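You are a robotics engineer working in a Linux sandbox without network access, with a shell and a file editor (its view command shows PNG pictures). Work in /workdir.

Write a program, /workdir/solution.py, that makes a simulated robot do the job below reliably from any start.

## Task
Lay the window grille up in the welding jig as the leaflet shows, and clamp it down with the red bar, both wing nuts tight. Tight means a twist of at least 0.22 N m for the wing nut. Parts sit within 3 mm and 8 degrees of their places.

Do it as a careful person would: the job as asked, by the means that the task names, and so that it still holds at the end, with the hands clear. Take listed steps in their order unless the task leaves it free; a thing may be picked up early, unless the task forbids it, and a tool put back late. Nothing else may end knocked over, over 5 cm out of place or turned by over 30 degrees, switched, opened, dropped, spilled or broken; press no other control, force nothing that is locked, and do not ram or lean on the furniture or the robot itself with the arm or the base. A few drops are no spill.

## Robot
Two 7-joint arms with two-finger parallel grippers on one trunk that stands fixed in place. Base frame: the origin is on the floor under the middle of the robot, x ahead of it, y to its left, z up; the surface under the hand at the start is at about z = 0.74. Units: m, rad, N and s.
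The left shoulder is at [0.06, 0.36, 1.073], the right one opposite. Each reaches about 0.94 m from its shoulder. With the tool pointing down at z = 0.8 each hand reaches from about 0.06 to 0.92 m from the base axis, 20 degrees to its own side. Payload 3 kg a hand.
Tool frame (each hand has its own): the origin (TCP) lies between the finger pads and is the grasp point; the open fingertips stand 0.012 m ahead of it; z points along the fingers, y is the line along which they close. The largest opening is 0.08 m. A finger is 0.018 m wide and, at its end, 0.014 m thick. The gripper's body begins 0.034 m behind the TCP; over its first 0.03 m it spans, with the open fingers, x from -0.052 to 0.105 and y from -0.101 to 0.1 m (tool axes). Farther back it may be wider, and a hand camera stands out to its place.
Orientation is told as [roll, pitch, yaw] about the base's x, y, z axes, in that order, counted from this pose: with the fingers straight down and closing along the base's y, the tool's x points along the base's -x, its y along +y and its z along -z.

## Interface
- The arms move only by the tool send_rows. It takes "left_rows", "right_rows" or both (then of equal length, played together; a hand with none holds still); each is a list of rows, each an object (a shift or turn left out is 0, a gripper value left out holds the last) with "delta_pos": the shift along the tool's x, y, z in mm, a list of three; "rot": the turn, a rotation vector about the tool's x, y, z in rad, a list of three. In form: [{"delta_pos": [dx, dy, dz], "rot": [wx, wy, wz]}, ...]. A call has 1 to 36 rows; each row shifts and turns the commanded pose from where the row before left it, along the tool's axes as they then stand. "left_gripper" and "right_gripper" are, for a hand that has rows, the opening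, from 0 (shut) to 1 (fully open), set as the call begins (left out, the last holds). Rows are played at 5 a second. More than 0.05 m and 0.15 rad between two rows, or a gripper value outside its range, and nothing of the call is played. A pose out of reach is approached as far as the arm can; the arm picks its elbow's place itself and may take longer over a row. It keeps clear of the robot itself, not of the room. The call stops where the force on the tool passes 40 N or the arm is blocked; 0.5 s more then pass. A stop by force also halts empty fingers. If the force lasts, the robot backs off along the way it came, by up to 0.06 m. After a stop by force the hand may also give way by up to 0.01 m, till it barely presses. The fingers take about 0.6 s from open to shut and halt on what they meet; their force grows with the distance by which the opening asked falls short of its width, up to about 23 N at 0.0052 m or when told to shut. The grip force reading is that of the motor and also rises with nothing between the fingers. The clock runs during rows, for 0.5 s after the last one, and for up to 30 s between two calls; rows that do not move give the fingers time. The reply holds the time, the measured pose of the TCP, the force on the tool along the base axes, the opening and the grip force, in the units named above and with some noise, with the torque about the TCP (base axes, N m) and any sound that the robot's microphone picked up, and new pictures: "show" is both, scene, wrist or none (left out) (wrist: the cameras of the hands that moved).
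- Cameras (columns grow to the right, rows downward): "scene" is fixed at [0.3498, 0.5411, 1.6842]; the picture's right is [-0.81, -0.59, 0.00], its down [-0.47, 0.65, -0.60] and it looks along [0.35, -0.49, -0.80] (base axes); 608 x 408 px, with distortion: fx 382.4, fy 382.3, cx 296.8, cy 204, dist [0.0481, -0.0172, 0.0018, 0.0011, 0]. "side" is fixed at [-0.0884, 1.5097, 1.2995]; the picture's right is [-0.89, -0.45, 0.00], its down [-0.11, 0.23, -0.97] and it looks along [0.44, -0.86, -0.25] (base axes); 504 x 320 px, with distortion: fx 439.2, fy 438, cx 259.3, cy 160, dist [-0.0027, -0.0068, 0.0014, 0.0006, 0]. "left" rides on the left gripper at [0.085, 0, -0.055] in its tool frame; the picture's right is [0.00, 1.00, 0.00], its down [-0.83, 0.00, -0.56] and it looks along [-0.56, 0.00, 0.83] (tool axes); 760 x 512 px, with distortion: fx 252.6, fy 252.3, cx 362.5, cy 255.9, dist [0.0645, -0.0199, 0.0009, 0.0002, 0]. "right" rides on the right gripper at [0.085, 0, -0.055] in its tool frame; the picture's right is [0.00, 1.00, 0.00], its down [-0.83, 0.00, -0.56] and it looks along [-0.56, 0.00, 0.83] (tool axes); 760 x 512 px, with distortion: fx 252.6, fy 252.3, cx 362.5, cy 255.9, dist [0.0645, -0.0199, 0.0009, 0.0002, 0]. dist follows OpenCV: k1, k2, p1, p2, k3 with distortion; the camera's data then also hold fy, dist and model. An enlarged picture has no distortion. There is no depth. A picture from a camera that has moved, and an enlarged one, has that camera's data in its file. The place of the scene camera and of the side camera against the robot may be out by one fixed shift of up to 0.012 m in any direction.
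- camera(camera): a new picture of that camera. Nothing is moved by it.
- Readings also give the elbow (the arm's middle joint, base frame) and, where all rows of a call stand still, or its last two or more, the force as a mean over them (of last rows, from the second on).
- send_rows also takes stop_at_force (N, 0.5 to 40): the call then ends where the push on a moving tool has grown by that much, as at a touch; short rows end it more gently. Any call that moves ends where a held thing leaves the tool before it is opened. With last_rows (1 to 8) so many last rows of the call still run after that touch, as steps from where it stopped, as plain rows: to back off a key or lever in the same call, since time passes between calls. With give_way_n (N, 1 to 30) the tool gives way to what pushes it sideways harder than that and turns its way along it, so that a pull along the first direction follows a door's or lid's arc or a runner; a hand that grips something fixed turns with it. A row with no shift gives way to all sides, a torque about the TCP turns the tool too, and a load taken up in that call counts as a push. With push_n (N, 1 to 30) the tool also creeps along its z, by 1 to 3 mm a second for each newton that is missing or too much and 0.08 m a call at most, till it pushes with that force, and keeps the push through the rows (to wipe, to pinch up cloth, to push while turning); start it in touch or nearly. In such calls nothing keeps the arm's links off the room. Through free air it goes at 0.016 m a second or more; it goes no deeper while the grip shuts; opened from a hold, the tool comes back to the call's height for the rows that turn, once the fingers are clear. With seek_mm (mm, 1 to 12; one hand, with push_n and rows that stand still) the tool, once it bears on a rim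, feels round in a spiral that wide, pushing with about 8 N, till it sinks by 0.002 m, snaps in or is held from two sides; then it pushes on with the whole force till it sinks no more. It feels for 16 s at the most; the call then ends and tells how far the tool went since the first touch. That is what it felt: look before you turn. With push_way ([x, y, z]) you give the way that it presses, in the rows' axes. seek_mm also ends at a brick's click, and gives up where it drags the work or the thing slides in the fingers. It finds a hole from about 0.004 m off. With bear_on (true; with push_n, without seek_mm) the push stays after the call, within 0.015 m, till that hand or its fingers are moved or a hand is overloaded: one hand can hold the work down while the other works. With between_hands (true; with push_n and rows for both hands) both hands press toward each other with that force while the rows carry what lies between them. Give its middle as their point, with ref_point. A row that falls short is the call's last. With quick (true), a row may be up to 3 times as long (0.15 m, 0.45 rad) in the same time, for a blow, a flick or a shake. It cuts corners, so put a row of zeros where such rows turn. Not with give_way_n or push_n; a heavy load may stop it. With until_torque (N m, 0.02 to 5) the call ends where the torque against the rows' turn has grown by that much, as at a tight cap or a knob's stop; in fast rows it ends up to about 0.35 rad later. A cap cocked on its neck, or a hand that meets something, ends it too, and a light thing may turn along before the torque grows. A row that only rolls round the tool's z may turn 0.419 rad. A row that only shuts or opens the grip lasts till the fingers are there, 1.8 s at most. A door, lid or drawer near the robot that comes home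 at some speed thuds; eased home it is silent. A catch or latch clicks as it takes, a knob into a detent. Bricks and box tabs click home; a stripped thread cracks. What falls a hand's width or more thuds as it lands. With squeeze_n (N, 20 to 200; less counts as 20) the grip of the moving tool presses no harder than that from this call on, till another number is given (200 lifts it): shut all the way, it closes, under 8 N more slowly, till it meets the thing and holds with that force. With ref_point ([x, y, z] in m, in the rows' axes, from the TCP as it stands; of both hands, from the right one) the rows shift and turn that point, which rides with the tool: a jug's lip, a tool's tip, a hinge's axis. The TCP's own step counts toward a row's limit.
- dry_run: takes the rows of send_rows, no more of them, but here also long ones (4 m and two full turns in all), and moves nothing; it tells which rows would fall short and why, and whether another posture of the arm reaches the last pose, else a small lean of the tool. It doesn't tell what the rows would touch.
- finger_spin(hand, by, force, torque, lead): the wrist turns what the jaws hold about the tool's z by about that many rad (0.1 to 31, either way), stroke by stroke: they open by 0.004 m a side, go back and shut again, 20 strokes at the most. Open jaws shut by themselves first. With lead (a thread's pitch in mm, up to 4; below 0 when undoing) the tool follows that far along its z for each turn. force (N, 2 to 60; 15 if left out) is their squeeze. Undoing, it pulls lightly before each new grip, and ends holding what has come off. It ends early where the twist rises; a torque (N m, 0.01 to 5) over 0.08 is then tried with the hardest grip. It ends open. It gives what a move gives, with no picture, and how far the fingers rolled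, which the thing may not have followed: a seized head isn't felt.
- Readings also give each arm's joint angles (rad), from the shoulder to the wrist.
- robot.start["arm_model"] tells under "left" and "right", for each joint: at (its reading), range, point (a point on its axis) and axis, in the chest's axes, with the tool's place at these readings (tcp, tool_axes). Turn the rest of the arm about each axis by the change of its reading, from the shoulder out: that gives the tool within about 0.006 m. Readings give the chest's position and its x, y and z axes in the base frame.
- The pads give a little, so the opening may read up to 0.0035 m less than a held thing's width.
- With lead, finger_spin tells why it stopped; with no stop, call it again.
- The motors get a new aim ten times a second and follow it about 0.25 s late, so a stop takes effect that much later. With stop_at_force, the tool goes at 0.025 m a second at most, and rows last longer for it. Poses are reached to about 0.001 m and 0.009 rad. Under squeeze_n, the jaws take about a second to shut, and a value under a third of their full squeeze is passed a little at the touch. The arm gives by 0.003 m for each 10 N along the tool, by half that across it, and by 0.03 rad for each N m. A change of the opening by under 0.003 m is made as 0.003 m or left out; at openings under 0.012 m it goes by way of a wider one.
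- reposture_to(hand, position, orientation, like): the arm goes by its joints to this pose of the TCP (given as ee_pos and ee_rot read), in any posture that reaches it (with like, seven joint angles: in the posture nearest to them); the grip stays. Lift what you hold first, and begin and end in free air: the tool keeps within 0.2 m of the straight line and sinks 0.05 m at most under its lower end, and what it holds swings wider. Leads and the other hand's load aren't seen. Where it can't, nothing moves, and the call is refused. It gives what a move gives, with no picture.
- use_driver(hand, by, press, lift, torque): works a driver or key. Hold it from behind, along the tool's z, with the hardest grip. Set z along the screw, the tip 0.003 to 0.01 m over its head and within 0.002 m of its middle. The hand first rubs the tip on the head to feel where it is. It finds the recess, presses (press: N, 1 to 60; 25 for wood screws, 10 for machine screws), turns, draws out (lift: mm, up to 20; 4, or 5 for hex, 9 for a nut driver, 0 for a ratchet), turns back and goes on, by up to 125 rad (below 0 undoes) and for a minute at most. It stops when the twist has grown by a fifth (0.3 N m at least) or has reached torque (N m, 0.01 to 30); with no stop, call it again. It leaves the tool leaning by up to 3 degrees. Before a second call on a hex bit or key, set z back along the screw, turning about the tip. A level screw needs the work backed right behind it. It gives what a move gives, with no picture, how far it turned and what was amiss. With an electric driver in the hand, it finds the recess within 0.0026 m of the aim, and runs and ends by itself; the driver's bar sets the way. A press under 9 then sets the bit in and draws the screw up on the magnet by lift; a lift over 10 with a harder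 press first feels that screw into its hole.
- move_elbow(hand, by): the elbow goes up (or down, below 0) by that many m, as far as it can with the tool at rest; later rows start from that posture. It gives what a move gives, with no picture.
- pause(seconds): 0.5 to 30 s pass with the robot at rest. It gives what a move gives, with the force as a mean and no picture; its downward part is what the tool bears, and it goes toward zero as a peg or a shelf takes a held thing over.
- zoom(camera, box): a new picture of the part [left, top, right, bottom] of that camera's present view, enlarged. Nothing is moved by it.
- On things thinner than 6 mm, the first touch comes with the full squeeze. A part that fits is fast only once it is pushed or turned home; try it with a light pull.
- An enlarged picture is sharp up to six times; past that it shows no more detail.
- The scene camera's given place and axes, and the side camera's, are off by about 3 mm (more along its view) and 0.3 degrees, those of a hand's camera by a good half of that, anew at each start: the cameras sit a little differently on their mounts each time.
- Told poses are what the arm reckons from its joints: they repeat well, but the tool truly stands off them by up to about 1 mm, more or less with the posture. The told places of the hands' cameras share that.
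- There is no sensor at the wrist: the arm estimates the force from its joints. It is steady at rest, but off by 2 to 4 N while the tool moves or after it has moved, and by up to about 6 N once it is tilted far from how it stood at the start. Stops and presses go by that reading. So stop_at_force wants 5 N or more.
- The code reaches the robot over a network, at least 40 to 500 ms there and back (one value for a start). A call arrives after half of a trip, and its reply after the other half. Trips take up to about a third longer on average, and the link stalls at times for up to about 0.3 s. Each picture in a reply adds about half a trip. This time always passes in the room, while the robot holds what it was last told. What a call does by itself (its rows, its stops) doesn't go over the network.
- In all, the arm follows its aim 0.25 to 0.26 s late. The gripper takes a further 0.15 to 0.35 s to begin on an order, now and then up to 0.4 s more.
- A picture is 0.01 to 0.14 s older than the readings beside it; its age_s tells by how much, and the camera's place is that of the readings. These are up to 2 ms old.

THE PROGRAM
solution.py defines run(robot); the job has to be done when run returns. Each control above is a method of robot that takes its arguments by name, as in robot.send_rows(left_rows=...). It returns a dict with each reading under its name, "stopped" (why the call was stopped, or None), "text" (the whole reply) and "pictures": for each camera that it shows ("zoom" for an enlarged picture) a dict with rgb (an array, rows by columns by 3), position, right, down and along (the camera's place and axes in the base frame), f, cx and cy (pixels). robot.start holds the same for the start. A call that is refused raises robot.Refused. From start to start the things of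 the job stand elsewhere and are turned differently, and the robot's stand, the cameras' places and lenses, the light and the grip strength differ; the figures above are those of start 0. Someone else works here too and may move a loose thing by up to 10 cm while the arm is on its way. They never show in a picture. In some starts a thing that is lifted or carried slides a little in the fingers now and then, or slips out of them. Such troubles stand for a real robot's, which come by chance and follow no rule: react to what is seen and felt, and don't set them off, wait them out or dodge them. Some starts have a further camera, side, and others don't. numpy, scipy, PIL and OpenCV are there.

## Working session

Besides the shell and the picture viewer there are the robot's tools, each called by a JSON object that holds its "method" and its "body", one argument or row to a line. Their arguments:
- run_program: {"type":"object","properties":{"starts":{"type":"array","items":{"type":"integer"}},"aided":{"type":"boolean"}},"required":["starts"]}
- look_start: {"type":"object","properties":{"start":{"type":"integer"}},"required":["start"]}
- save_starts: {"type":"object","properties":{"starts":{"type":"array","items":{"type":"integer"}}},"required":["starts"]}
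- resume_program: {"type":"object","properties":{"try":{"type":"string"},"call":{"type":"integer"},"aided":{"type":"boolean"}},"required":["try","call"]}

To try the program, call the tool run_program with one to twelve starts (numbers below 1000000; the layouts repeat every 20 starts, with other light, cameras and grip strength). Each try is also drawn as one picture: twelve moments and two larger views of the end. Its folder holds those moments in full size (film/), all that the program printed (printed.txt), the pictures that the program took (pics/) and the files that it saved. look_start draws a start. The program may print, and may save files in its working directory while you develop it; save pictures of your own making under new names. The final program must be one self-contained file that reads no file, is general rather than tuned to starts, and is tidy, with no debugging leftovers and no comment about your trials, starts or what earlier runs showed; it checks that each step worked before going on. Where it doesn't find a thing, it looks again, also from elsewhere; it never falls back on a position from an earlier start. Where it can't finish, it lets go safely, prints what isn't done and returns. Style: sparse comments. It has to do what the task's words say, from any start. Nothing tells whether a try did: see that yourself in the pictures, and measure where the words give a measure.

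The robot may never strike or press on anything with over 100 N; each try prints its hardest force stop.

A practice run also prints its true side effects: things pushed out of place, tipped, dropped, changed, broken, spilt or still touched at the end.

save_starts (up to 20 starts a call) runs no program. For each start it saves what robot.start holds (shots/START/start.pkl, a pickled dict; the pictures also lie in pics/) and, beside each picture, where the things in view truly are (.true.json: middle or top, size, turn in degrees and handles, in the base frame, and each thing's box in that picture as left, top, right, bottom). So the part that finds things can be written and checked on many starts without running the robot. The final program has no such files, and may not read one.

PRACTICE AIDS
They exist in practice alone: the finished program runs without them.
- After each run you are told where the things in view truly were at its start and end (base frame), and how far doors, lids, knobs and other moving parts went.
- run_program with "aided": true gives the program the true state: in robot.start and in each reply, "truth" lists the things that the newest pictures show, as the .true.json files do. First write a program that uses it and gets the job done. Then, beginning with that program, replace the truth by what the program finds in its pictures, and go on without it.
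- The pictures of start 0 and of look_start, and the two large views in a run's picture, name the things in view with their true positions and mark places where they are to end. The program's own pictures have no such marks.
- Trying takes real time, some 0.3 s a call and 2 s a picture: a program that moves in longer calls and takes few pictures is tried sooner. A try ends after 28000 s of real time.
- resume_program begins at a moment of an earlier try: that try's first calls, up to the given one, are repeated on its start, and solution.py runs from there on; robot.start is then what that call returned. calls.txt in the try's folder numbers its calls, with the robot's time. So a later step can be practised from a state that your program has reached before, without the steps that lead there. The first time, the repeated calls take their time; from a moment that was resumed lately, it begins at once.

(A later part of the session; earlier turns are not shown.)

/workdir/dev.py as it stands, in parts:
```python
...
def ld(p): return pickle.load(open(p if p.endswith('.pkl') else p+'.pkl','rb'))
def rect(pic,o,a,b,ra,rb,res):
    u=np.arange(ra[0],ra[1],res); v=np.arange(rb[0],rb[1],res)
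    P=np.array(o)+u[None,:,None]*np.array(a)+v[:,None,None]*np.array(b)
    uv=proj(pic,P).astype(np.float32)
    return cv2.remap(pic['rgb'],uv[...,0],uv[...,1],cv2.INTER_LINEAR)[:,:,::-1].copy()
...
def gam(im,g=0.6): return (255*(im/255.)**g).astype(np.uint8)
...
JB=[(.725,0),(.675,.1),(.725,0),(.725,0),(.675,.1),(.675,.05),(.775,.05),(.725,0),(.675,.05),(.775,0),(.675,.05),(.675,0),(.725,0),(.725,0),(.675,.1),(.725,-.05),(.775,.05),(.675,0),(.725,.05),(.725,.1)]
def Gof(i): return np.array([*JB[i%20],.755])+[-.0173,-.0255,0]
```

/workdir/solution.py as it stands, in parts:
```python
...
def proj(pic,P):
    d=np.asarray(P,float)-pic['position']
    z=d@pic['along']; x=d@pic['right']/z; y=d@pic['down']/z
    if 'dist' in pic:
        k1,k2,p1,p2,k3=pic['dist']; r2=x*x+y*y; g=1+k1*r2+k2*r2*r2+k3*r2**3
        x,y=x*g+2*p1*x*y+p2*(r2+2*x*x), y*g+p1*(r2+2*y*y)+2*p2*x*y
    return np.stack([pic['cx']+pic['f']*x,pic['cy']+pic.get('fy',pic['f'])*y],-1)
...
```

View /workdir/v/a.png

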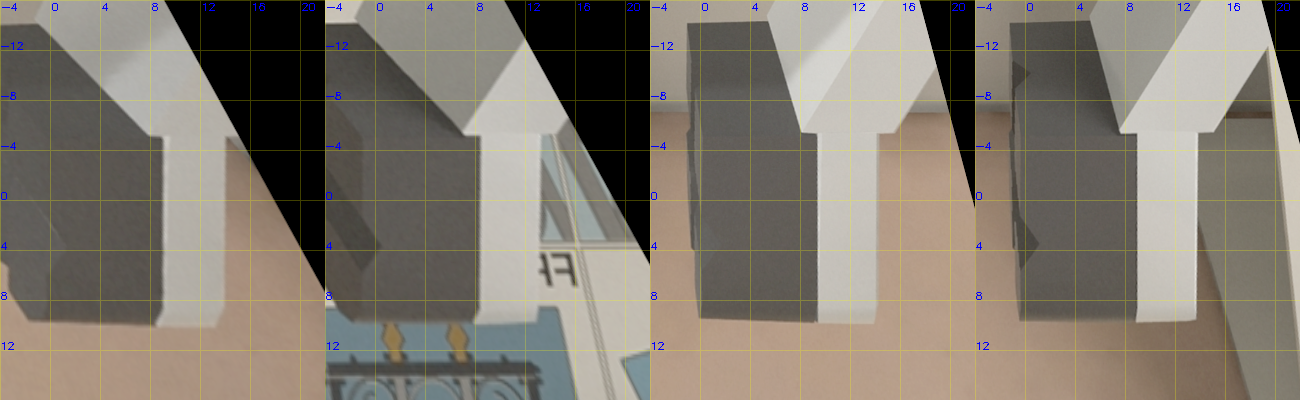

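```bash
cd /workdir && mkdir -p src && cat > src/10_shapes.py <<'EOF'
"""Lays the window grille up in the welding jig and clamps it down.

Poses are 4x4 matrices in the base frame. The jig's frame sits on its plate in the middle of the
grille, x toward the spear tips. Shapes are drawn in millimetres; everything else is in metres.
"""
import itertools
from dataclasses import dataclass

import cv2
import numpy as np
from scipy.interpolate import CubicSpline
from scipy.spatial import ConvexHull
from scipy.spatial.transform import Rotation

MM = 1e-3
DEG = np.pi / 180
UP = np.array([0.0, 0.0, 1.0])


# ---------------------------------------------------------------- poses

def pose(shift=(0, 0, 0), turn=(0, 0, 0)):
    T = np.eye(4)
    T[:3, :3] = cv2.Rodrigues(np.asarray(turn, float))[0]
    T[:3, 3] = shift
    return T


def flat(x, y, z, yaw=0.0):
    return pose((x, y, z), (0, 0, yaw))


def inv(T):
    return np.linalg.inv(T)


def apply(T, points):
    return np.asarray(points) @ T[:3, :3].T + T[:3, 3]


def moved(T, shift=(0, 0, 0), turn=(0, 0, 0)):
    """T turned about its own origin and shifted, both along the axes that it is given in."""
    out = pose(turn=turn) @ T
    out[:3, 3] = T[:3, 3] + shift
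    return out


def turn_between(A, B):
    return Rotation.from_matrix(B[:3, :3] @ A[:3, :3].T).as_rotvec()


def yaw_of(T):
    return np.arctan2(T[1, 0], T[0, 0])


def norm(v):
    return np.linalg.norm(v, axis=-1)


def unit(v):
    return v / np.maximum(norm(v), 1e-12)[..., None]


def lean_onto(a, b):
    """The shortest turn that takes direction a to direction b."""
    axis = np.cross(a, b)
    if norm(axis) < 1e-9 and np.dot(a, b) < 0:
        return unit(np.cross(a, [0.0, 1.0, 0.01])) * np.pi
    return unit(axis) * np.arctan2(norm(axis), np.dot(a, b))


def lattice(*axes):
    return np.stack(np.meshgrid(*axes, indexing='ij'), -1).reshape(-1, len(axes)).astype(float)


# ---------------------------------------------------------------- shapes

def rectangle(x0, x1, y0, y1):
    return np.array([(x0, y0), (x1, y0), (x1, y1), (x0, y1)], float)


def circle(radius, x=0.0, y=0.0, n=48):
    a = np.linspace(0, 2 * np.pi, n, endpoint=False)
    return np.c_[x + radius * np.cos(a), y + radius * np.sin(a)]


def along_line(line, spacing, closed=True):
    """Evenly spaced points on a polyline and their tangents; corners are left out."""
    line = np.vstack([line, line[:1]]) if closed else np.asarray(line, float)
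    s = np.r_[0, np.cumsum(norm(np.diff(line, axis=0)))]
    at = np.arange(spacing / 2, s[-1], spacing)
    before, here, after = (np.c_[np.interp(at + d, s, line[:, 0]), np.interp(at + d, s, line[:, 1])]
                           for d in (-0.5 * MM, 0, 0.5 * MM))
    straight = (unit(here - before) * unit(after - here)).sum(1) > 0.95
    return here[straight], unit(after - before)[straight]


def at_height(points, z):
    return np.c_[points, np.full(len(points), z)]


class Prism:
    """An outline with holes, extruded from z0 to z1."""
    CELL = 0.25 * MM

    def __init__(self, loops, z0, z1, frame=np.eye(4), sharp=True):
        self.loops = [np.asarray(loop, float) * MM for loop in loops]
        self.z0, self.z1, self.frame, self.sharp = z0 * MM, z1 * MM, frame, sharp
        self.into = inv(frame)
        self.low, self.high = self.loops[0].min(0) - 10 * MM, self.loops[0].max(0) + 10 * MM
        inside = np.zeros(np.ceil((self.high - self.low) / self.CELL).astype(int)[::-1] + 2, np.uint8)
        cv2.fillPoly(inside, [np.round((loop - self.low) / self.CELL * 16).astype(np.int32)
                              for loop in self.loops], 1, shift=4)
        depth = np.maximum(cv2.distanceTransform(inside, cv2.DIST_L2, 5) - 1, 0)
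        self.field = (cv2.distanceTransform(1 - inside, cv2.DIST_L2, 5) - depth) * self.CELL

    def distance(self, points):
        q = apply(self.into, points)
        near = np.clip(q[..., :2], self.low, self.high)
        cell = ((near - self.low) / self.CELL + 0.5).astype(int)
        sideways = self.field[cell[..., 1], cell[..., 0]] + np.abs(near - q[..., :2]).max(-1)
        return np.maximum(sideways, np.maximum(self.z0 - q[..., 2], q[..., 2] - self.z1))

    def rims(self, z):
        return [apply(self.frame, at_height(loop, z)) for loop in self.loops]


class Marks:
    """Points on lines that a camera can find: edges, or with ridge set, bright strokes."""

    def __init__(self, points, tangents, ridge=False):
        self.points, self.tangents = points, tangents
        self.ridge = np.broadcast_to(ridge, len(points))

    def seen_from(self, eye):
        return np.ones(len(self.points), bool)


class Shape(Marks):
    """A part: its prisms, its colour and the turns that leave it looking the same."""

    def __init__(self, name, colour, prisms, symmetries, spacing=2.0):
        self.name, self.colour, self.prisms, self.symmetries = name, colour, prisms, symmetries
        points, tangents = [], []
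        for prism in (p for p in prisms if p.sharp):
            for loop, z in itertools.product(prism.loops, (prism.z0, prism.z1)):
                p, t = along_line(loop, spacing * MM)
                points.append(apply(prism.frame, at_height(p, z)))
                tangents.append(at_height(t, 0) @ prism.frame[:3, :3].T)
        super().__init__(np.vstack(points), np.vstack(tangents))
        self.corners = np.vstack([rim for p in prisms for z in (p.z0, p.z1) for rim in p.rims(z)])
        self.low, self.high = self.corners.min(0), self.corners.max(0)
        self.radius = norm(self.corners).max()
        grid = lattice(*(np.arange(a + 0.7 * MM, b, 1.5 * MM) for a, b in zip(self.low, self.high)))
        self.body = grid[self.distance(grid) < -0.5 * MM]
        self.sparse = self.body[np.random.default_rng(0).permutation(len(self.body))[:150]]

    def distance(self, points):
        return np.min([prism.distance(points) for prism in self.prisms], axis=0)

    def seen_from(self, eye):
        steps = np.array([1, 2, 3.5, 5, 7, 9, 11, 13, 16, 20]) * MM
        rays = self.points[:, None] + unit(eye - self.points)[:, None] * steps[:, None]
        return self.distance(rays).min(1) > -0.3 * MM


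def turns(about_z, about_x=1, about_y=1):
    return [pose(turn=(0, 0, 2 * np.pi * i / about_z)) @ pose(turn=(2 * np.pi * j / about_x, 0, 0))
            @ pose(turn=(0, 2 * np.pi * k / about_y, 0))
            for k in range(about_y) for j in range(about_x) for i in range(about_z)]


def scroll_line():
    half = np.array([(0, 26.5), (21.0, 21.75), (34.45, 10.7), (40.15, -3.75), (34.7, -19.95), (21.3, -26.45),
                     (7.5, -19.95), (3.4, -6.15), (8.7, 3.35), (17.0, 6.4), (24.55, 3.85), (27.6, -0.75),
                     (28.05, -4.0)])
    line = np.vstack([half[:0:-1] * [-1, 1], half])
    s = np.r_[0, np.cumsum(norm(np.diff(line, axis=0)))]
    return CubicSpline(s, line)(np.linspace(0, s[-1], 110))


def strip(line, width):
    side = unit(np.gradient(line, axis=0)) @ [[0, 1], [-1, 0]] * width / 2
    return np.vstack([line + side, (line - side)[::-1]])


def bar(x0, x1, sharp=True):
    return Prism([rectangle(x0, x1, -6, 6)], -6, 6, sharp=sharp)


def mirrored(half):
    return np.vstack([half, np.array(half)[::-1] * [1, -1]])


SCROLL_LINE = scroll_line()
SPEAR_OUTLINE = np.array([(-20, -6), (-8, -6), (0, -12), (20, 0), (0, 12), (-8, 6), (-20, 6)], float)
CLAMP_OUTLINE = mirrored([(-142, -7), (-140.8, -9.8), (-138, -11), (138, -11), (140.8, -9.8), (142, -7)])
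WING = np.array([(8, -4), (15.5, -1.3), (20.7, 6.5), (20.7, 12.7), (17.3, 16.1), (13.2, 15.1), (8, 6.3)])
STUD_SPAN, STUD_HEIGHT = 131, 32

RAIL = Shape('long rail', 'iron', [bar(-109.5, 109.5)], turns(2, 4), 2.5)
PLAIN = Shape('plain bar', 'iron', [bar(-84, 84)], turns(2, 4), 2.5)
TWISTED = Shape('twisted bar', 'steel', [bar(-84, -50), bar(-50, 50, False), bar(50, 84)], turns(2, 4))
SCROLL = Shape('scroll', 'iron', [Prism([strip(SCROLL_LINE, 3)], -6, 6)], turns(1, 1, 2), 2.5)
RING = Shape('ring', 'iron', [Prism([circle(28), circle(25)], -6, 6)], turns(36, 2))
DIAMOND = Shape('diamond', 'brass', [Prism([circle(27.6, n=4), circle(23.4, n=4)], -6, 6)], turns(4, 2))
SPEAR = Shape('spear tip', 'brass', [Prism([SPEAR_OUTLINE], -6, 6)], turns(1, 2), 1.2)
CLAMP = Shape('clamp bar', 'red', [Prism([CLAMP_OUTLINE, circle(4.5, -STUD_SPAN), circle(4.5, STUD_SPAN)], -4, 4)],
              turns(2, 2))
NUT = Shape('wing nut', 'steel', [Prism([circle(8.8), circle(4.3)], -6, 6)]
            + [Prism([WING * [s, 1]], -2.1, 2.1, pose(turn=(np.pi / 2, 0, 0))) for s in (1, -1)], turns(2), 1.2)
SHAPES = (CLAMP, RAIL, PLAIN, TWISTED, SCROLL, RING, DIAMOND, SPEAR, NUT)

# The leaflet's steps, in order: the part and its places (x, y, z in mm, yaw in degrees) in the jig.
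LEAFLET = [
    (RAIL, [(90.5, 0, 6, 90), (-90.5, 0, 6, 90)]),
    (PLAIN, [(0, -103.5, 6, 0), (0, 103.5, 6, 0)]),
    (TWISTED, [(0, -34.5, 6, 0), (0, 34.5, 6, 0)]),
    (SCROLL, [(42.2, -69, 6, 180), (-42.2, -69, 6, 180), (42.2, 69, 6, 0), (-42.2, 69, 6, 0)]),
    (RING, [(56.3, 0, 6, 0), (-56.3, 0, 6, 0)]),
    (DIAMOND, [(0, 0, 6, 0)]),
    (SPEAR, [(117, -34.5, 6, 0), (117, 34.5, 6, 0)]),
    (CLAMP, [(0, 0, 16, 90)]),
    (NUT, [(0, -STUD_SPAN, 26, 0), (0, STUD_SPAN, 26, 0)]),
]

PINS = MM * np.array(sorted(
    {(i * x, j * y) for i in (1, -1) for j in (1, -1)
     for x, y in [(18, 0), (35.2, 0), (81, 25), (81, 44), (81, 94), (81, 113), (90.5, 113), (100, 80)]}
    | {(x, j * y) for j in (1, -1) for x, y in [(102.5, 25), (102.5, 44), (131.8, 27), (131.8, 42)]}))
STUDS = MM * np.array([(0, -STUD_SPAN), (0, STUD_SPAN)])
PLATE = MM * np.array([(-108, -148), (143, 148)])
BOARD = MM * np.array([(-142.5, -430), (177.5, 430)])
BOARD_TOP, TABLE_TOP = -5 * MM, -15 * MM
LEAFLET_FOOT, LEAFLET_HALF_WIDTH = 185 * MM, 212 * MM


def jig_marks():
    """The drawing on the plate."""
    lines = [(circle(25.5, n=4), True)]
    for i in (1, -1):
        lines += [([(-83, i * y), (83, i * y)], False) for y in (34.5, 103.5)]
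        lines += [([(i * 90.5, -108), (i * 90.5, 108)], False), (circle(26.5, i * 56.3), True),
                  (SPEAR_OUTLINE + [117, i * 34.5], True)]
        lines += [((SCROLL_LINE + [x, 69]) * [1, i], False) for x in (42.2, -42.2)]
    points, tangents = zip(*(along_line(np.array(line) * MM, 3 * MM, closed) for line, closed in lines))
    return Marks(at_height(np.vstack(points), 0), at_height(np.vstack(tangents), 0), ridge=True)


DRAWING = jig_marks()
EOF
cat > src/20_vision.py <<'EOF'


# ---------------------------------------------------------------- vision

class View:
    """A picture with its camera; mount corrects the camera's told pose."""

    def __init__(self, picture, mount=np.eye(4)):
        self.rgb = np.ascontiguousarray(picture['rgb'], np.float32)
        axes = np.c_[picture['right'], picture['down'], picture['along']]
        self.pose = pose(picture['position'], Rotation.from_matrix(axes).as_rotvec()) @ mount
        self.eye = self.pose[:3, 3]
        self.focal = np.array([picture['f'], picture.get('fy', picture['f'])])
        self.centre = np.array([picture['cx'], picture['cy']]) - 0.5
        self.dist = picture.get('dist')
        self.size = np.array(self.rgb.shape[1::-1])
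        self.log = np.log(cv2.GaussianBlur(self.rgb, (0, 0), 0.8) + 20)
        self.slope = [cv2.Sobel(self.log, -1, i, 1 - i, scale=1 / 8) for i in (1, 0)]
        self.hidden = self.blank()

    def blank(self):
        return np.zeros(self.rgb.shape[:2], np.uint8)

    def project(self, points):
        q = (np.asarray(points) - self.eye) @ self.pose[:3, :3]
        p = np.clip(q[..., :2] / np.maximum(q[..., 2:], 5 * MM), -20, 20)
        if self.dist is not None:
            k1, k2, p1, p2, k3 = self.dist
            r2 = np.minimum((p ** 2).sum(-1, keepdims=True), 4)
            p = p * (1 + k1 * r2 + k2 * r2 ** 2 + k3 * r2 ** 3 + 2 * (p @ [p2, p1])[..., None]) + r2 * [p2, p1]
        return p * self.focal + self.centre

    def on_level(self, pixels, z):
        p = (np.asarray(pixels) - self.centre) / self.focal
        ray = p @ self.pose[:3, :2].T + self.pose[:3, 2]
        return self.eye + ray * (z - self.eye[2]) / np.minimum(ray[..., 2:], -1e-3)

    def scale(self, point):
        """Pixels per metre."""
        return self.focal[0] / np.maximum((point - self.eye) @ self.pose[:3, 2], 0.02)

    def shows(self, pixels, hidden=None):
        inside = ((pixels > 3) & (pixels < self.size - 4)).all(-1)
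        cell = np.where(inside[..., None], pixels + 0.5, 0).astype(int)
        return inside & ((self.hidden if hidden is None else hidden)[cell[..., 1], cell[..., 0]] == 0)

    def cover(self, things, margin=0):
        """The pixels that these (prisms, pose) pairs cover."""
        mask = self.blank()
        for prisms, T in things:
            for prism in prisms:
                low, high = ([np.round(self.project(apply(T, rim)) * 4).astype(np.int32) for rim in prism.rims(z)]
                             for z in (prism.z0, prism.z1))
                for cap in (low, high):
                    cv2.fillPoly(mask, cap, 1, shift=2)
                for a, b in zip(low, high):
                    for quad in np.stack([a, b, np.roll(b, 1, 0), np.roll(a, 1, 0)], 1):
                        cv2.fillConvexPoly(mask, quad, 1, shift=2)
        return cv2.dilate(mask, np.ones((2 * margin + 1,) * 2, np.uint8))


def sample(image, pixels):
    """The image's values at an (n, m, 2) array of pixels."""
    return cv2.remap(image, np.ascontiguousarray(pixels, np.float32), None, cv2.INTER_LINEAR)


def find_lines(marks, T, view, hidden, span):
    """Looks across each visible mark for its line in the picture."""
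    keep = marks.seen_from(apply(inv(T), view.eye)) & view.shows(view.project(apply(T, marks.points)), hidden)
    if keep.sum() < 3:
        return None
    points, ridge = marks.points[keep], marks.ridge[keep]
    world = apply(T, points)
    pixels = view.project(world)
    tangent = unit(view.project(apply(T, points + marks.tangents[keep] * 0.1 * MM)) - pixels)
    normal = tangent @ [[0, 1], [-1, 0]]
    scale = view.scale(world)
    reach = np.maximum(span * scale, 2.0)
    steps = np.linspace(-1, 1, 2 * int(np.clip(reach.max(), 5, 30)) + 1)
    probe = pixels[:, None] + normal[:, None] * (reach[:, None] * steps)[..., None]
    probes = [probe + (tangent * k * np.maximum(0.4 * MM * scale, 0.7)[:, None])[:, None] for k in (-1, 0, 1)]
    gx, gy = (sum(sample(g, p) for p in probes) / 3 for g in view.slope)
    nx, ny = normal.T[:, :, None, None]
    response = norm(gx * nx + gy * ny) - norm(gy * nx - gx * ny)
    if ridge.any():
        side = (normal * np.maximum(0.7 * MM * scale, 1.5)[:, None])[:, None]
        red = np.ascontiguousarray(view.log[..., 0])
        left, middle, right = (sum(sample(red, p + k * side) for p in probes) / 3 for k in (-1, 0, 1))
        response = np.where(ridge[:, None], (middle - (left + right) / 2 - 0.4 * np.abs(left - right)) / 4, response)
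    a, b, c = response[:, :-2], response[:, 1:-1], response[:, 2:]
    peaks = (b >= a) & (b > c) & (b > 0.014)
    best = np.where(peaks, np.sqrt(np.abs(b)) * np.exp(-1.2 * steps[1:-1] ** 2), 0).argmax(1)
    rows = np.arange(len(best))
    a, b, c = a[rows, best], b[rows, best], c[rows, best]
    offset = (steps[best + 1] + (steps[1] - steps[0]) * (a - c) / np.minimum(2 * (a - 2 * b + c), -1e-9)) * reach
    found = peaks[rows, best]
    offset = np.where(found, offset, reach)
    return points, pixels + normal * offset[:, None], normal, scale, reach, offset, found * np.clip(b / 0.04, 0, 1)


@dataclass
class Fit:
    pose: np.ndarray
    score: float
    count: int


def fit(marks, T, views, sigma, spans=(2.5, 1.2, 0.7), hidden=None, prior=None):
    """Fits a pose to the lines in the views.

    sigma tells how far it may stray from the prior: mm along and degrees about the base's axes.
    The score is the share of the visible marks that lie on a line.
    """
    prior = T if prior is None else prior
    hidden = hidden or [view.hidden for view in views]
    stiffness = np.diag(1 / (np.array(sigma) * np.repeat([MM, DEG], 3)) ** 2)
    for span in spans:
        seen = [(view, find_lines(marks, T, view, mask, span * MM)) for view, mask in zip(views, hidden)]
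        for slack in (1.0, 0.6, 0.35, 0.25):
            A = stiffness.copy()
            b = stiffness @ np.r_[prior[:3, 3] - T[:3, 3], turn_between(T, prior)]
            for view, lines in seen:
                if lines is None:
                    continue
                points, target, normal, scale, reach, _, strength = lines
                world = apply(T, points)
                pixels = view.project(world)
                miss = ((target - pixels) * normal).sum(1)
                nudged = view.project(world[:, None] + np.eye(3) * 0.1 * MM) - pixels[:, None]
                J = (nudged * normal[:, None]).sum(2) / (0.1 * MM)
                J = np.c_[J, np.cross(world - T[:3, 3], J)]
                weight = strength / (1 + (miss / (slack * reach)) ** 2) ** 2 / (1.5 ** 2 + (0.3 * MM * scale) ** 2)
                A += (J.T * weight) @ J
                b += (J.T * weight) @ miss
            step = np.linalg.solve(A, b)
            T = moved(T, step[:3], step[3:])
    hits = []
    for view, mask in zip(views, hidden):
        lines = find_lines(marks, T, view, mask, 0.6 * MM)
        if lines is not None:
            hits.extend((np.abs(lines[5]) < 0.6 * lines[4]) * np.minimum(2 * lines[6], 1))
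    return Fit(T, float(np.mean(hits)) if hits else 0.0, len(hits))
EOF
cat > build.sh <<'EOF'
#!/bin/sh
cd /workdir; cat src/*.py > lib.py; cat lib.py $1 > solution.py
EOF
chmod +x build.sh; cat src/*.py > lib.py
cat > t1.py <<'EOF'
from dev import *
import lib; from lib import *
from scipy.optimize import least_squares
np.set_printoptions(precision=2,suppress=True,linewidth=200)
D='runs/004_start11/'; log=ld(D+'log')
pics=[(k,ld(D+f'j{k}_{m}')) for k in range(6) for m in range(4)]
views=[(k,View(p)) for k,p in pics]; told=[v.pose.copy() for k,v in views]
x=np.r_[.6576,-.0252,.7547,0,-.00174,0,-.0024,-.0017,0,0,np.zeros(36)]
def setv(x):
    for (k,v),t in zip(views,told):
        v.pose=moved(t@pose(x[4:7],x[7:10]),x[10+6*k:13+6*k],x[13+6*k:16+6*k]); v.eye=v.pose[:3,3]
for it in range(2):
    setv(x); L=[find_lines(DRAWING,flat(*x[:4]),v,None,.001) for k,v in views]
    def res(x):
        setv(x); r=np.concatenate([((v.project(apply(flat(*x[:4]),l[0]))-l[1])*l[2]).sum(1)*l[6] for (k,v),l in zip(views,L) if l])
        return np.r_[np.sign(r)*np.sqrt(np.log1p(r*r*4))*.5,(x[10:].reshape(6,2,3)/np.array([.0003,.0005])[:,None]).ravel()]
    x=least_squares(res,x,x_scale='jac').x; print(x[:10]*1000)
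print(x[10:].reshape(6,6)*1000)
setv(x)
# residual along scroll line
acc={}
for k,v in views:
    l=find_lines(DRAWING,flat(*x[:4]),v,None,.001)
    if not l: continue
    q=apply(inv(flat(*x[:4])),v.on_level(l[1],x[2]))[:,:2]*1000; p=l[0][:,:2]*1000; ok=(l[6]>.9)&(abs(abs(p[:,1])-69)<28)&(abs(p[:,0])<84)
    f=lambda a: np.c_[abs(abs(a[:,0])-42.2),abs(a[:,1])-69]
    for a,b in zip(f(p[ok]),f(q[ok])):
        i=norm(SCROLL_LINE-a).argmin(); n=unit(np.gradient(SCROLL_LINE,axis=0))[i]@[[0,1],[-1,0]]; acc.setdefault(i,[]).append((b-a)@n)
print(np.array([np.median(acc[i]) for i in sorted(acc)]))
mount=pose(x[4:7],x[7:10])
for k in range(6):
    v=View(ld(D+f'j{k}_w'),mount); p,R,w=log[f'j{k}']; T=np.eye(4); T[:3,:3]=R; T[:3,3]=p; o=[]
    for s in (1,-1):
        for P,t,d in ((lattice([8.75],[s*(w*500+9.6)],np.arange(-3,7.)),[0,0,1],[0,s,0]),(lattice([8.75],s*(w*500+np.arange(1,8.)),[10.3]),[0,1,0],[0,0,1]),(lattice(np.arange(-6,7.),[s*(w*500+8.6)],[-5.3]),[1,0,0],[0,s,0])):
            l=find_lines(Marks(P*MM,np.tile(t,(len(P),1))),T,v,None,.001)
            g=((v.project(apply(T,(P+d)*MM))-v.project(apply(T,P*MM)))*l[2]).sum(1); o.append(np.median(l[5]/g))
    print(np.array(o),w)
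EOF
python3 t1.py
```

```text
[657.52 -25.18 755.64  -0.04  -1.73   0.22  -2.96  -1.8    0.13   0.87]
[657.52 -25.18 755.64  -0.04  -1.73   0.22  -2.97  -1.83   0.14   0.87]
[[-0.08 -0.1   0.05  0.22  0.28 -0.5 ]
 [ 0.15  0.19 -0.22  0.06 -0.07  0.47]
 [-0.08  0.07  0.05  0.21  0.26 -0.17]
 [ 0.03 -0.09 -0.17  0.16 -0.01  0.02]
 [-0.04 -0.05  0.03  0.09  0.06 -0.16]
 [ 0.03 -0.04  0.27  0.13 -0.04  0.36]]
[-0.03  0.03 -0.01 -0.05 -0.04 -0.09 -0.03 -0.    0.   -0.    0.03  0.1   0.14  0.03  0.   -0.02 -0.05 -0.1   0.    0.02  0.04  0.09  0.14  0.19  0.06  0.04  0.   -0.02 -0.04  0.03  0.15  0.13  0.08
  0.05  0.06  0.01 -0.02  0.02  0.06  0.03 -0.02 -0.   -0.   -0.    0.03  0.05  0.05  0.1   0.1   0.03  0.04  0.02  0.09  0.08  0.08]
[ 1.11  0.13  1.07  0.07 -1.12  0.25] 0.0798
[-0.06  0.37  0.65  0.66  0.41 -0.19] 0.0798
[-0.18  0.61  1.06  0.54  0.44 -0.53] 0.0798
[ 0.75  0.38 -0.26 -0.51  0.5   0.22] 0.0798
[ 0.56 -0.17 -0.23 -0.93  0.24 -0.  ] 0.0798
[ 0.46 -0.17 -0.3  -0.93  0.18 -0.17] 0.0798
```

```bash
cd /workdir && cat > t2.py <<'EOF'
from dev import *
from lib import *
np.set_printoptions(precision=2,suppress=True,linewidth=200)
D='runs/004_start11/'; log=ld(D+'log')
mount=pose(np.array([-1.73,.22,-2.97])*MM,np.array([-1.83,.14,.87])*MM); o=[]
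for k in range(6):
    pic=ld(D+f'j{k}_w'); p,R,w=log[f'j{k}']
    print(R.T@(pic['position']-p)*1000,R.T@pic['along']*100)
    v=View(pic,mount); c=dict(pic,position=v.eye,right=v.pose[:3,0],down=v.pose[:3,1],along=v.pose[:3,2],cx=pic['cx']-.5,cy=pic['cy']-.5)
    if k in(0,4):
      for s in (-1,1):
        ra=(-.004,.022); rb=(-.016,.016); r=.0001
        o.append(grid(gam(rect(c,p+R@[.00875,s*w/2,0],R[:,1]*s,R[:,2],ra,rb,r)),ra,rb,r,.004))
cv2.imwrite('v/a.png',np.hstack(o))
EOF
python3 t2.py
```

```text
[ 84.39  -0.83 -54.07] [-56.33  -0.03  82.62]
[ 85.77  -0.35 -54.37] [-56.08  -0.02  82.79]
[ 85.56  -0.17 -53.99] [-56.08  -0.19  82.8 ]
[ 85.51   0.55 -54.03] [-56.12   0.16  82.77]
[ 85.01   0.67 -53.94] [-56.11   0.2   82.78]
[ 84.96   0.56 -53.92] [-56.12   0.2   82.77]
```

View /workdir/v/a.png

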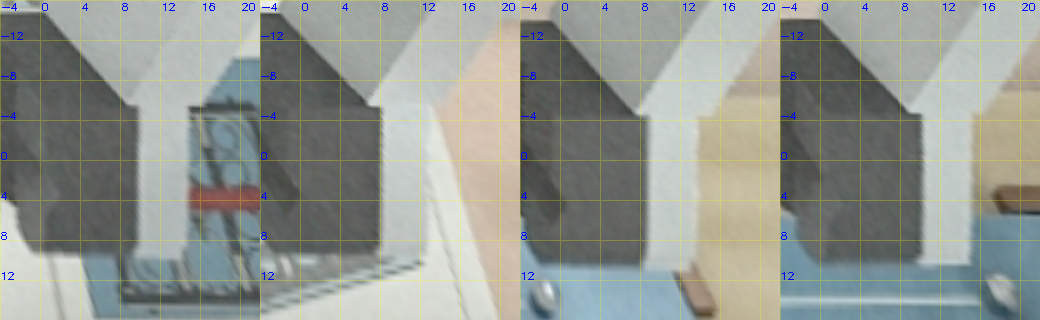

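```bash
cd /workdir
cat > t2.py <<'EOF'
from dev import *
from lib import *
from scipy.optimize import least_squares
np.set_printoptions(precision=2,suppress=True,linewidth=200)
CAM=pose((.085,0,-.055),(0,-np.arctan2(.085,.125),0))@pose(turn=(0,0,np.pi/2))
D='runs/004_start11/'
mount=pose(np.array([-1.73,.22,-2.97])*MM,np.array([-1.83,.14,.87])*MM)
def meas(pic,mount,w,span=.0012):
    T=View(pic).pose@inv(CAM); v=View(pic,mount); o=[]
    for s in (1,-1):
        for P,t,d in ((lattice([8.75],[s*(w*500+9.3)],np.arange(-3,7.)),[0,0,1],[0,s,0]),(lattice([8.75],s*(w*500+np.arange(1,8.)),[10.1]),[0,1,0],[0,0,1]),(lattice(np.arange(-6,7.),[s*(w*500+8.2)],[-5.3]),[1,0,0],[0,s,0]),(lattice([-8.75],s*(w*500+np.arange(2,7.)),[-5.3]),[0,1,0],[0,0,1])):
            l=find_lines(Marks(P*MM,np.tile(t,(len(P),1))),T,v,None,span)
            g=((v.project(apply(T,(P+d)*MM))-v.project(apply(T,P*MM)))*l[2]).sum(1); o.append(np.median(l[5]/g))
    return np.array(o)
for k in range(6): print(meas(ld(D+f'j{k}_w'),mount,.08))
for A in ('runs/005_start31/','runs/005_start26/'):
  log=ld(A+'log')
  for h in 'lr':
    pic=ld(A+'open'+h); v=View(pic); T=v.pose@inv(CAM)
    P=np.vstack([np.vstack([lattice([8.75],[s*49.3],np.arange(-3,7.,.5)),lattice([8.75],s*(40+np.arange(1,8.,.35)),[10.1]),lattice(np.arange(-6,7.,.65),[s*48.2],[-5.3])]) for s in(1,-1)])
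    t=np.tile(np.repeat([[0,0,1],[0,1,0],[1,0,0]],20,0),(2,1))
    f=fit(Marks(P*MM,t),T,[v],(3,3,3,.01,.01,.01),(4,2,1,.5)); m=inv(v.pose)@T@inv(f.pose)@v.pose
    print(h,f.score,m[:3,3]*1000,log['open'+h][2],log['shut'+h][2],meas(pic,m,.08,.0007),meas(ld(A+'shut'+h),m,.012,.0007))
EOF
python3 t2.py
```

```text
[-0.16 -1.14  0.36 -0.44 -0.11 -1.06  0.45 -0.29]
[-0.14 -1.05  0.47 -0.49  0.01 -0.96  0.45 -0.38]
[-0.14 -1.05  0.37 -0.44  0.03 -1.01  0.46 -0.46]
[-0.15 -1.06  0.33 -0.43  0.05 -0.96  0.5  -0.4 ]
[-0.17 -1.15  0.28 -0.42  0.05 -0.95  0.43 -0.36]
[-0.16 -1.14  0.32 -0.43  0.03 -0.96  0.44 -0.38]
l 1.0 [-0.51 -0.34  1.1 ] 0.0801 0.0122 [ 0.06 -0.18 -0.04  0.27  0.17 -0.06 -0.05  0.28] [ 0.14 -0.12 -0.11  0.25  0.24  0.01 -0.07  0.26]
r 0.925 [ 0.93 -1.06 -0.66] 0.0801 0.012 [ 0.03 -0.47 -0.02  0.14  0.05 -0.11 -0.02  0.32] [ 0.08 -0.14 -0.23  0.16  0.05 -0.16 -0.14  0.21]
l 1.0 [0.36 0.71 2.45] 0.08 0.0125 [ 0.14 -0.14 -0.04  0.37  0.16 -0.14 -0.05  0.35] [ 0.31 -0.1   0.04  0.32  0.36  0.04  0.04  0.29]
r 0.7837507629726417 [-0.29 -1.62  3.11] 0.08 0.0125 [ 0.8  -0.01  0.03 -0.36 -0.06  0.15  0.06 -0.24] [ 0.71  0.15  0.71 -0.3  -0.55  0.12 -0.71 -0.32]
```

```bash
cd /workdir && sed -i 's/^BOARD_TOP, TABLE_TOP = .*/BOARD_TOP, TABLE_TOP = -6 * MM, -16 * MM/' src/10_shapes.py && sed -i 's/,.755\])+/,.756])+/' dev.py && cat > src/30_arm.py <<'EOF'


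# ---------------------------------------------------------------- arms

DOWN = np.diag([-1.0, 1.0, -1.0, 1.0])
CAMERA = pose((0.085, 0, -0.055), (0, -np.arctan2(0.085, 0.125), 0)) @ pose(turn=(0, 0, np.pi / 2))
FULL_OPENING, FINGER_TIP, FINGER_HALF_WIDTH, FINGER_THICKNESS = 80 * MM, 11.7 * MM, 8.8 * MM, 14.3 * MM
ARM_LENGTH, WRIST_OFFSET, HAND_LENGTH = 0.7194, 0.088, 0.207
FINGER_SIDE = np.array([(-0.5, 11.7), (14.3, 11.7), (14.3, -5), (26.5, -24), (26.5, -34), (11, -34), (11, -23),
                        (17, -23), (7, -6), (-0.5, -6)])
FINGERS = [Prism([FINGER_SIDE * [s, 1]], -9.5, 9.5, pose(turn=unit(np.ones(3)) * 120 * DEG)) for s in (1, -1)]


def tool_at(point, yaw=0.0, pitch=0.0):
    return flat(*point, yaw) @ pose(turn=(0, pitch, 0)) @ DOWN


def finger_marks(width):
    """Edges of the dark pads, and for each the direction away from the pad."""
    points, tangents, outward = [], [], []
    for s in (1, -1):
        face = width / 2 / MM
        for p, t, out in [(lattice([8.75], [s * (face + 9.45)], np.linspace(-3, 7, 16)), (0, 0, 1), (0, s, 0)),
                          (lattice(np.linspace(-6, 6, 16), [s * (face + 8.15)], [-5.3]), (1, 0, 0), (0, s, -1)),
                          (lattice([8.75], s * (face + np.linspace(1, 8, 8)), [10.0]), (0, 1, 0), (0, 0, 1))]:
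            points += list(p * MM)
            tangents += [t] * len(p)
            outward += [out] * len(p)
    return Marks(np.array(points), np.array(tangents, float)), np.array(outward, float)


class Arm:
    def __init__(self, robot, name):
        self.robot, self.name = robot, name
        self.side = 1 if name == 'left' else -1
        start = robot.start
        self.shoulder = np.array(start['chest position']) + [0.06, 0.36 * self.side, 0]
        self.lens = View(robot.camera(camera=name)['pictures'][name])
        self.mount = np.eye(4)
        self.bias = np.zeros(3)
        self.read(start)

    def read(self, reply):
        self.reply = reply
        turn = Rotation.from_euler('xyz', reply[self.name + '_ee_rot']).as_rotvec()
        self.told = pose(reply[self.name + '_ee_pos'], turn) @ DOWN
        self.width = reply[self.name + '_width']
        self.force = np.array(reply[self.name + '_force'])
        self.tool = moved(self.told, self.bias)

    # -- kinematics

    def middle_yaw(self, T):
        d = T[..., :3, 3] - self.shoulder
        return np.arctan2(d[..., 1], d[..., 0]) - self.side * 45 * DEG

    def roll(self, T):
        """How far the last joint stands from the middle of its range."""
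        R = (T @ DOWN)[..., :3, :3]
        yaw = np.arctan2(R[..., 1, 0] - R[..., 0, 1], R[..., 0, 0] + R[..., 1, 1])
        return (yaw - self.middle_yaw(T) + np.pi) % (2 * np.pi) - np.pi

    def slack(self, T):
        """How much farther the arm could stretch from these tool poses."""
        axis = T[..., :3, 2]
        d = T[..., :3, 3] - HAND_LENGTH * axis - self.shoulder
        along = (d * axis).sum(-1)
        return ARM_LENGTH - np.hypot(norm(d - along[..., None] * axis) - WRIST_OFFSET, along)

    def path(self, goals, speed):
        """Poses one row apart that ease from the present pose through the goals."""
        poses = [self.tool]
        for goal in goals:
            a, b = (np.r_[T[:3, 3], lean_onto(-UP, T[:3, 2]), self.middle_yaw(T) + self.roll(T)]
                    for T in (poses[-1], goal))
            d = b - a
            rows = int(np.ceil(max(norm(d[:3]) / (speed / 5), (norm(d[3:6]) + abs(d[6])) / 0.14, 1)))
            shares = np.r_[0.5, np.ones(rows - 1), 0.5]
            for q in a + np.cumsum(shares / rows)[:, None] * d:
                poses.append(pose(q[:3], q[3:6]) @ flat(0, 0, 0, q[6]) @ DOWN)
        return poses

    @staticmethod
    def rows(poses):
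        steps = [inv(a) @ b for a, b in zip(poses, poses[1:])]
        return [{'delta_pos': (T[:3, 3] / MM).tolist(), 'rot': turn_between(np.eye(4), T).tolist()} for T in steps]

    # -- motion

    def play(self, rows, opening=None, **options):
        """Returns whether all rows were played in full."""
        if opening is not None:
            options[self.name + '_gripper'] = float(np.clip(opening / FULL_OPENING, 0, 1))
        for i in range(0, len(rows), 36):
            self.read(self.robot.send_rows(**{self.name + '_rows': rows[i:i + 36]}, **options))
            if self.reply['stopped'] or 'out of reach' in self.reply['text']:
                return False
        return True

    def go(self, *goals, speed=0.2, opening=None, **options):
        return self.play(self.rows(self.path(goals, speed)) + [{}] * 2, opening, **options)

    def grip(self, opening):
        self.play([{}] * 5, opening)

    # -- camera

    def look(self, points, margin=0.0):
        """An enlarged picture that takes in these points."""
        self.lens.pose = self.tool @ CAMERA
        self.lens.eye = self.lens.pose[:3, 3]
        pixels, size = self.lens.project(points), self.lens.size
        border = margin * self.lens.scale(np.mean(points, axis=0))
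        low, high = np.clip(pixels.min(0) - border, 0, size), np.clip(pixels.max(0) + border, 0, size)
        half = size / 2 * np.clip(((high - low) / size).max(), 1 / 5, 1)
        middle = np.clip((low + high) / 2, half, size - half)
        box = [int(round(v)) for v in np.r_[middle - half, middle + half]]
        view = View(self.robot.zoom(camera=self.name, box=box)['pictures']['zoom'], self.mount)
        self.tool = view.pose @ inv(CAMERA @ self.mount)
        self.bias = self.tool[:3, 3] - self.told[:3, 3]
        view.hidden = view.cover([([finger], self.tool @ pose((0, s * self.width / 2, 0)))
                                  for finger, s in zip(FINGERS, (1, -1))], 3)
        view.hidden[max(0, int(view.project(apply(self.tool, [0.02, 0, -0.031]))[1])):] = 1
        return view

    def calibrate(self):
        """Finds how the camera sits on its mount from where it sees the open fingers."""
        marks, outward = finger_marks(FULL_OPENING)
        view = self.look(apply(self.tool, marks.points), 10 * MM)
        shifts = lattice(*[np.arange(-7, 7.1, 0.5) * MM] * 3)
        grey = view.log.mean(2)
        light, dark = (sample(grey, view.project(apply(self.tool, marks.points + s * outward) + shifts[:, None]))
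                       for s in (0.5 * MM, -0.5 * MM))
        guess = moved(self.tool, shifts[np.clip(light - dark, -0.8, 0.8).sum(1).argmax()])
        seen = fit(marks, guess, [view], (3, 3, 3, 0.01, 0.01, 0.01), (1, 0.5), [view.blank()])
        if seen.score > 0.7:
            self.mount = self.mount @ inv(view.pose) @ self.tool @ inv(seen.pose) @ view.pose
        return seen.score > 0.7

    def vantage(self, target, distance, yaw=0.0):
        """The tool pose whose camera looks down on the target as steeply as the arm's reach allows."""
        for slant in np.arange(0, 50, 2) * DEG:
            eye = target + distance * np.array([-np.sin(slant) * np.cos(yaw), -np.sin(slant) * np.sin(yaw),
                                                np.cos(slant)])
            T = tool_at(eye, yaw, 19 * DEG - slant) @ pose(-CAMERA[:3, 3])
            if self.slack(T) > 20 * MM:
                break
        return T
EOF
cat > x_collect.py <<'EOF'
import pickle
def dump(name,obj): pickle.dump(obj,open(name+'.pkl','wb'))
def pack(v): return dict(rgb=v.rgb.astype(np.uint8),position=v.eye,right=v.pose[:3,0],down=v.pose[:3,1],along=v.pose[:3,2],f=v.focal[0],cx=v.centre[0]+.5,cy=v.centre[1]+.5,hidden=v.hidden)
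def run(robot):
    L,R=Arm(robot,'left'),Arm(robot,'right'); T=robot.start['truth']; out={'T':T}
    from collections import Counter
    c=Counter(); nom={'twisted bar':[.157,.193],'plain bar':[.229,.265],'long rail':[.301,.337],'clamp bar':[.377]}
    for t in T:
        for y in nom.get(t['name'],[]): c[(round(t['centre'][0],3),round(t['centre'][1]-y,3))]+=1
    G=np.array([*c.most_common(1)[0][0],.756])+[-.0175,-.0255,0]; out['G']=G; s=''
    for A,tiles in((L,[(0,0,.3),(0,.33,.42)]),(R,[(0,0,.3),(-.17,-.31,.33),(.08,-.33,.33)])):
        for i,(x,y,d) in enumerate(tiles):
            P=G+[x,y,0]; ok=A.go(A.vantage(P,d,-A.side*.5 if i==0 else 0))
            if not ok: print(A.reply['text'][-300:])
            if i==0: ok=A.calibrate()
            v=A.look(P+lattice([-.55*d,.55*d],[-.6*d,.6*d],[0])); out[A.name[0]+str(i)]=pack(v)
            if i==0:
                f=fit(DRAWING,flat(*G),[v],(5,5,5,.05,.05,2)); s+=f'{ok} {(A.mount[:3,3]*1e3).round(1)} {((f.pose[:3,3]-G)*1e3).round(1)} {f.score:.2f} | '
    print(s); dump('data',out)
EOF
./build.sh x_collect.py
```

```text
(no output)
```

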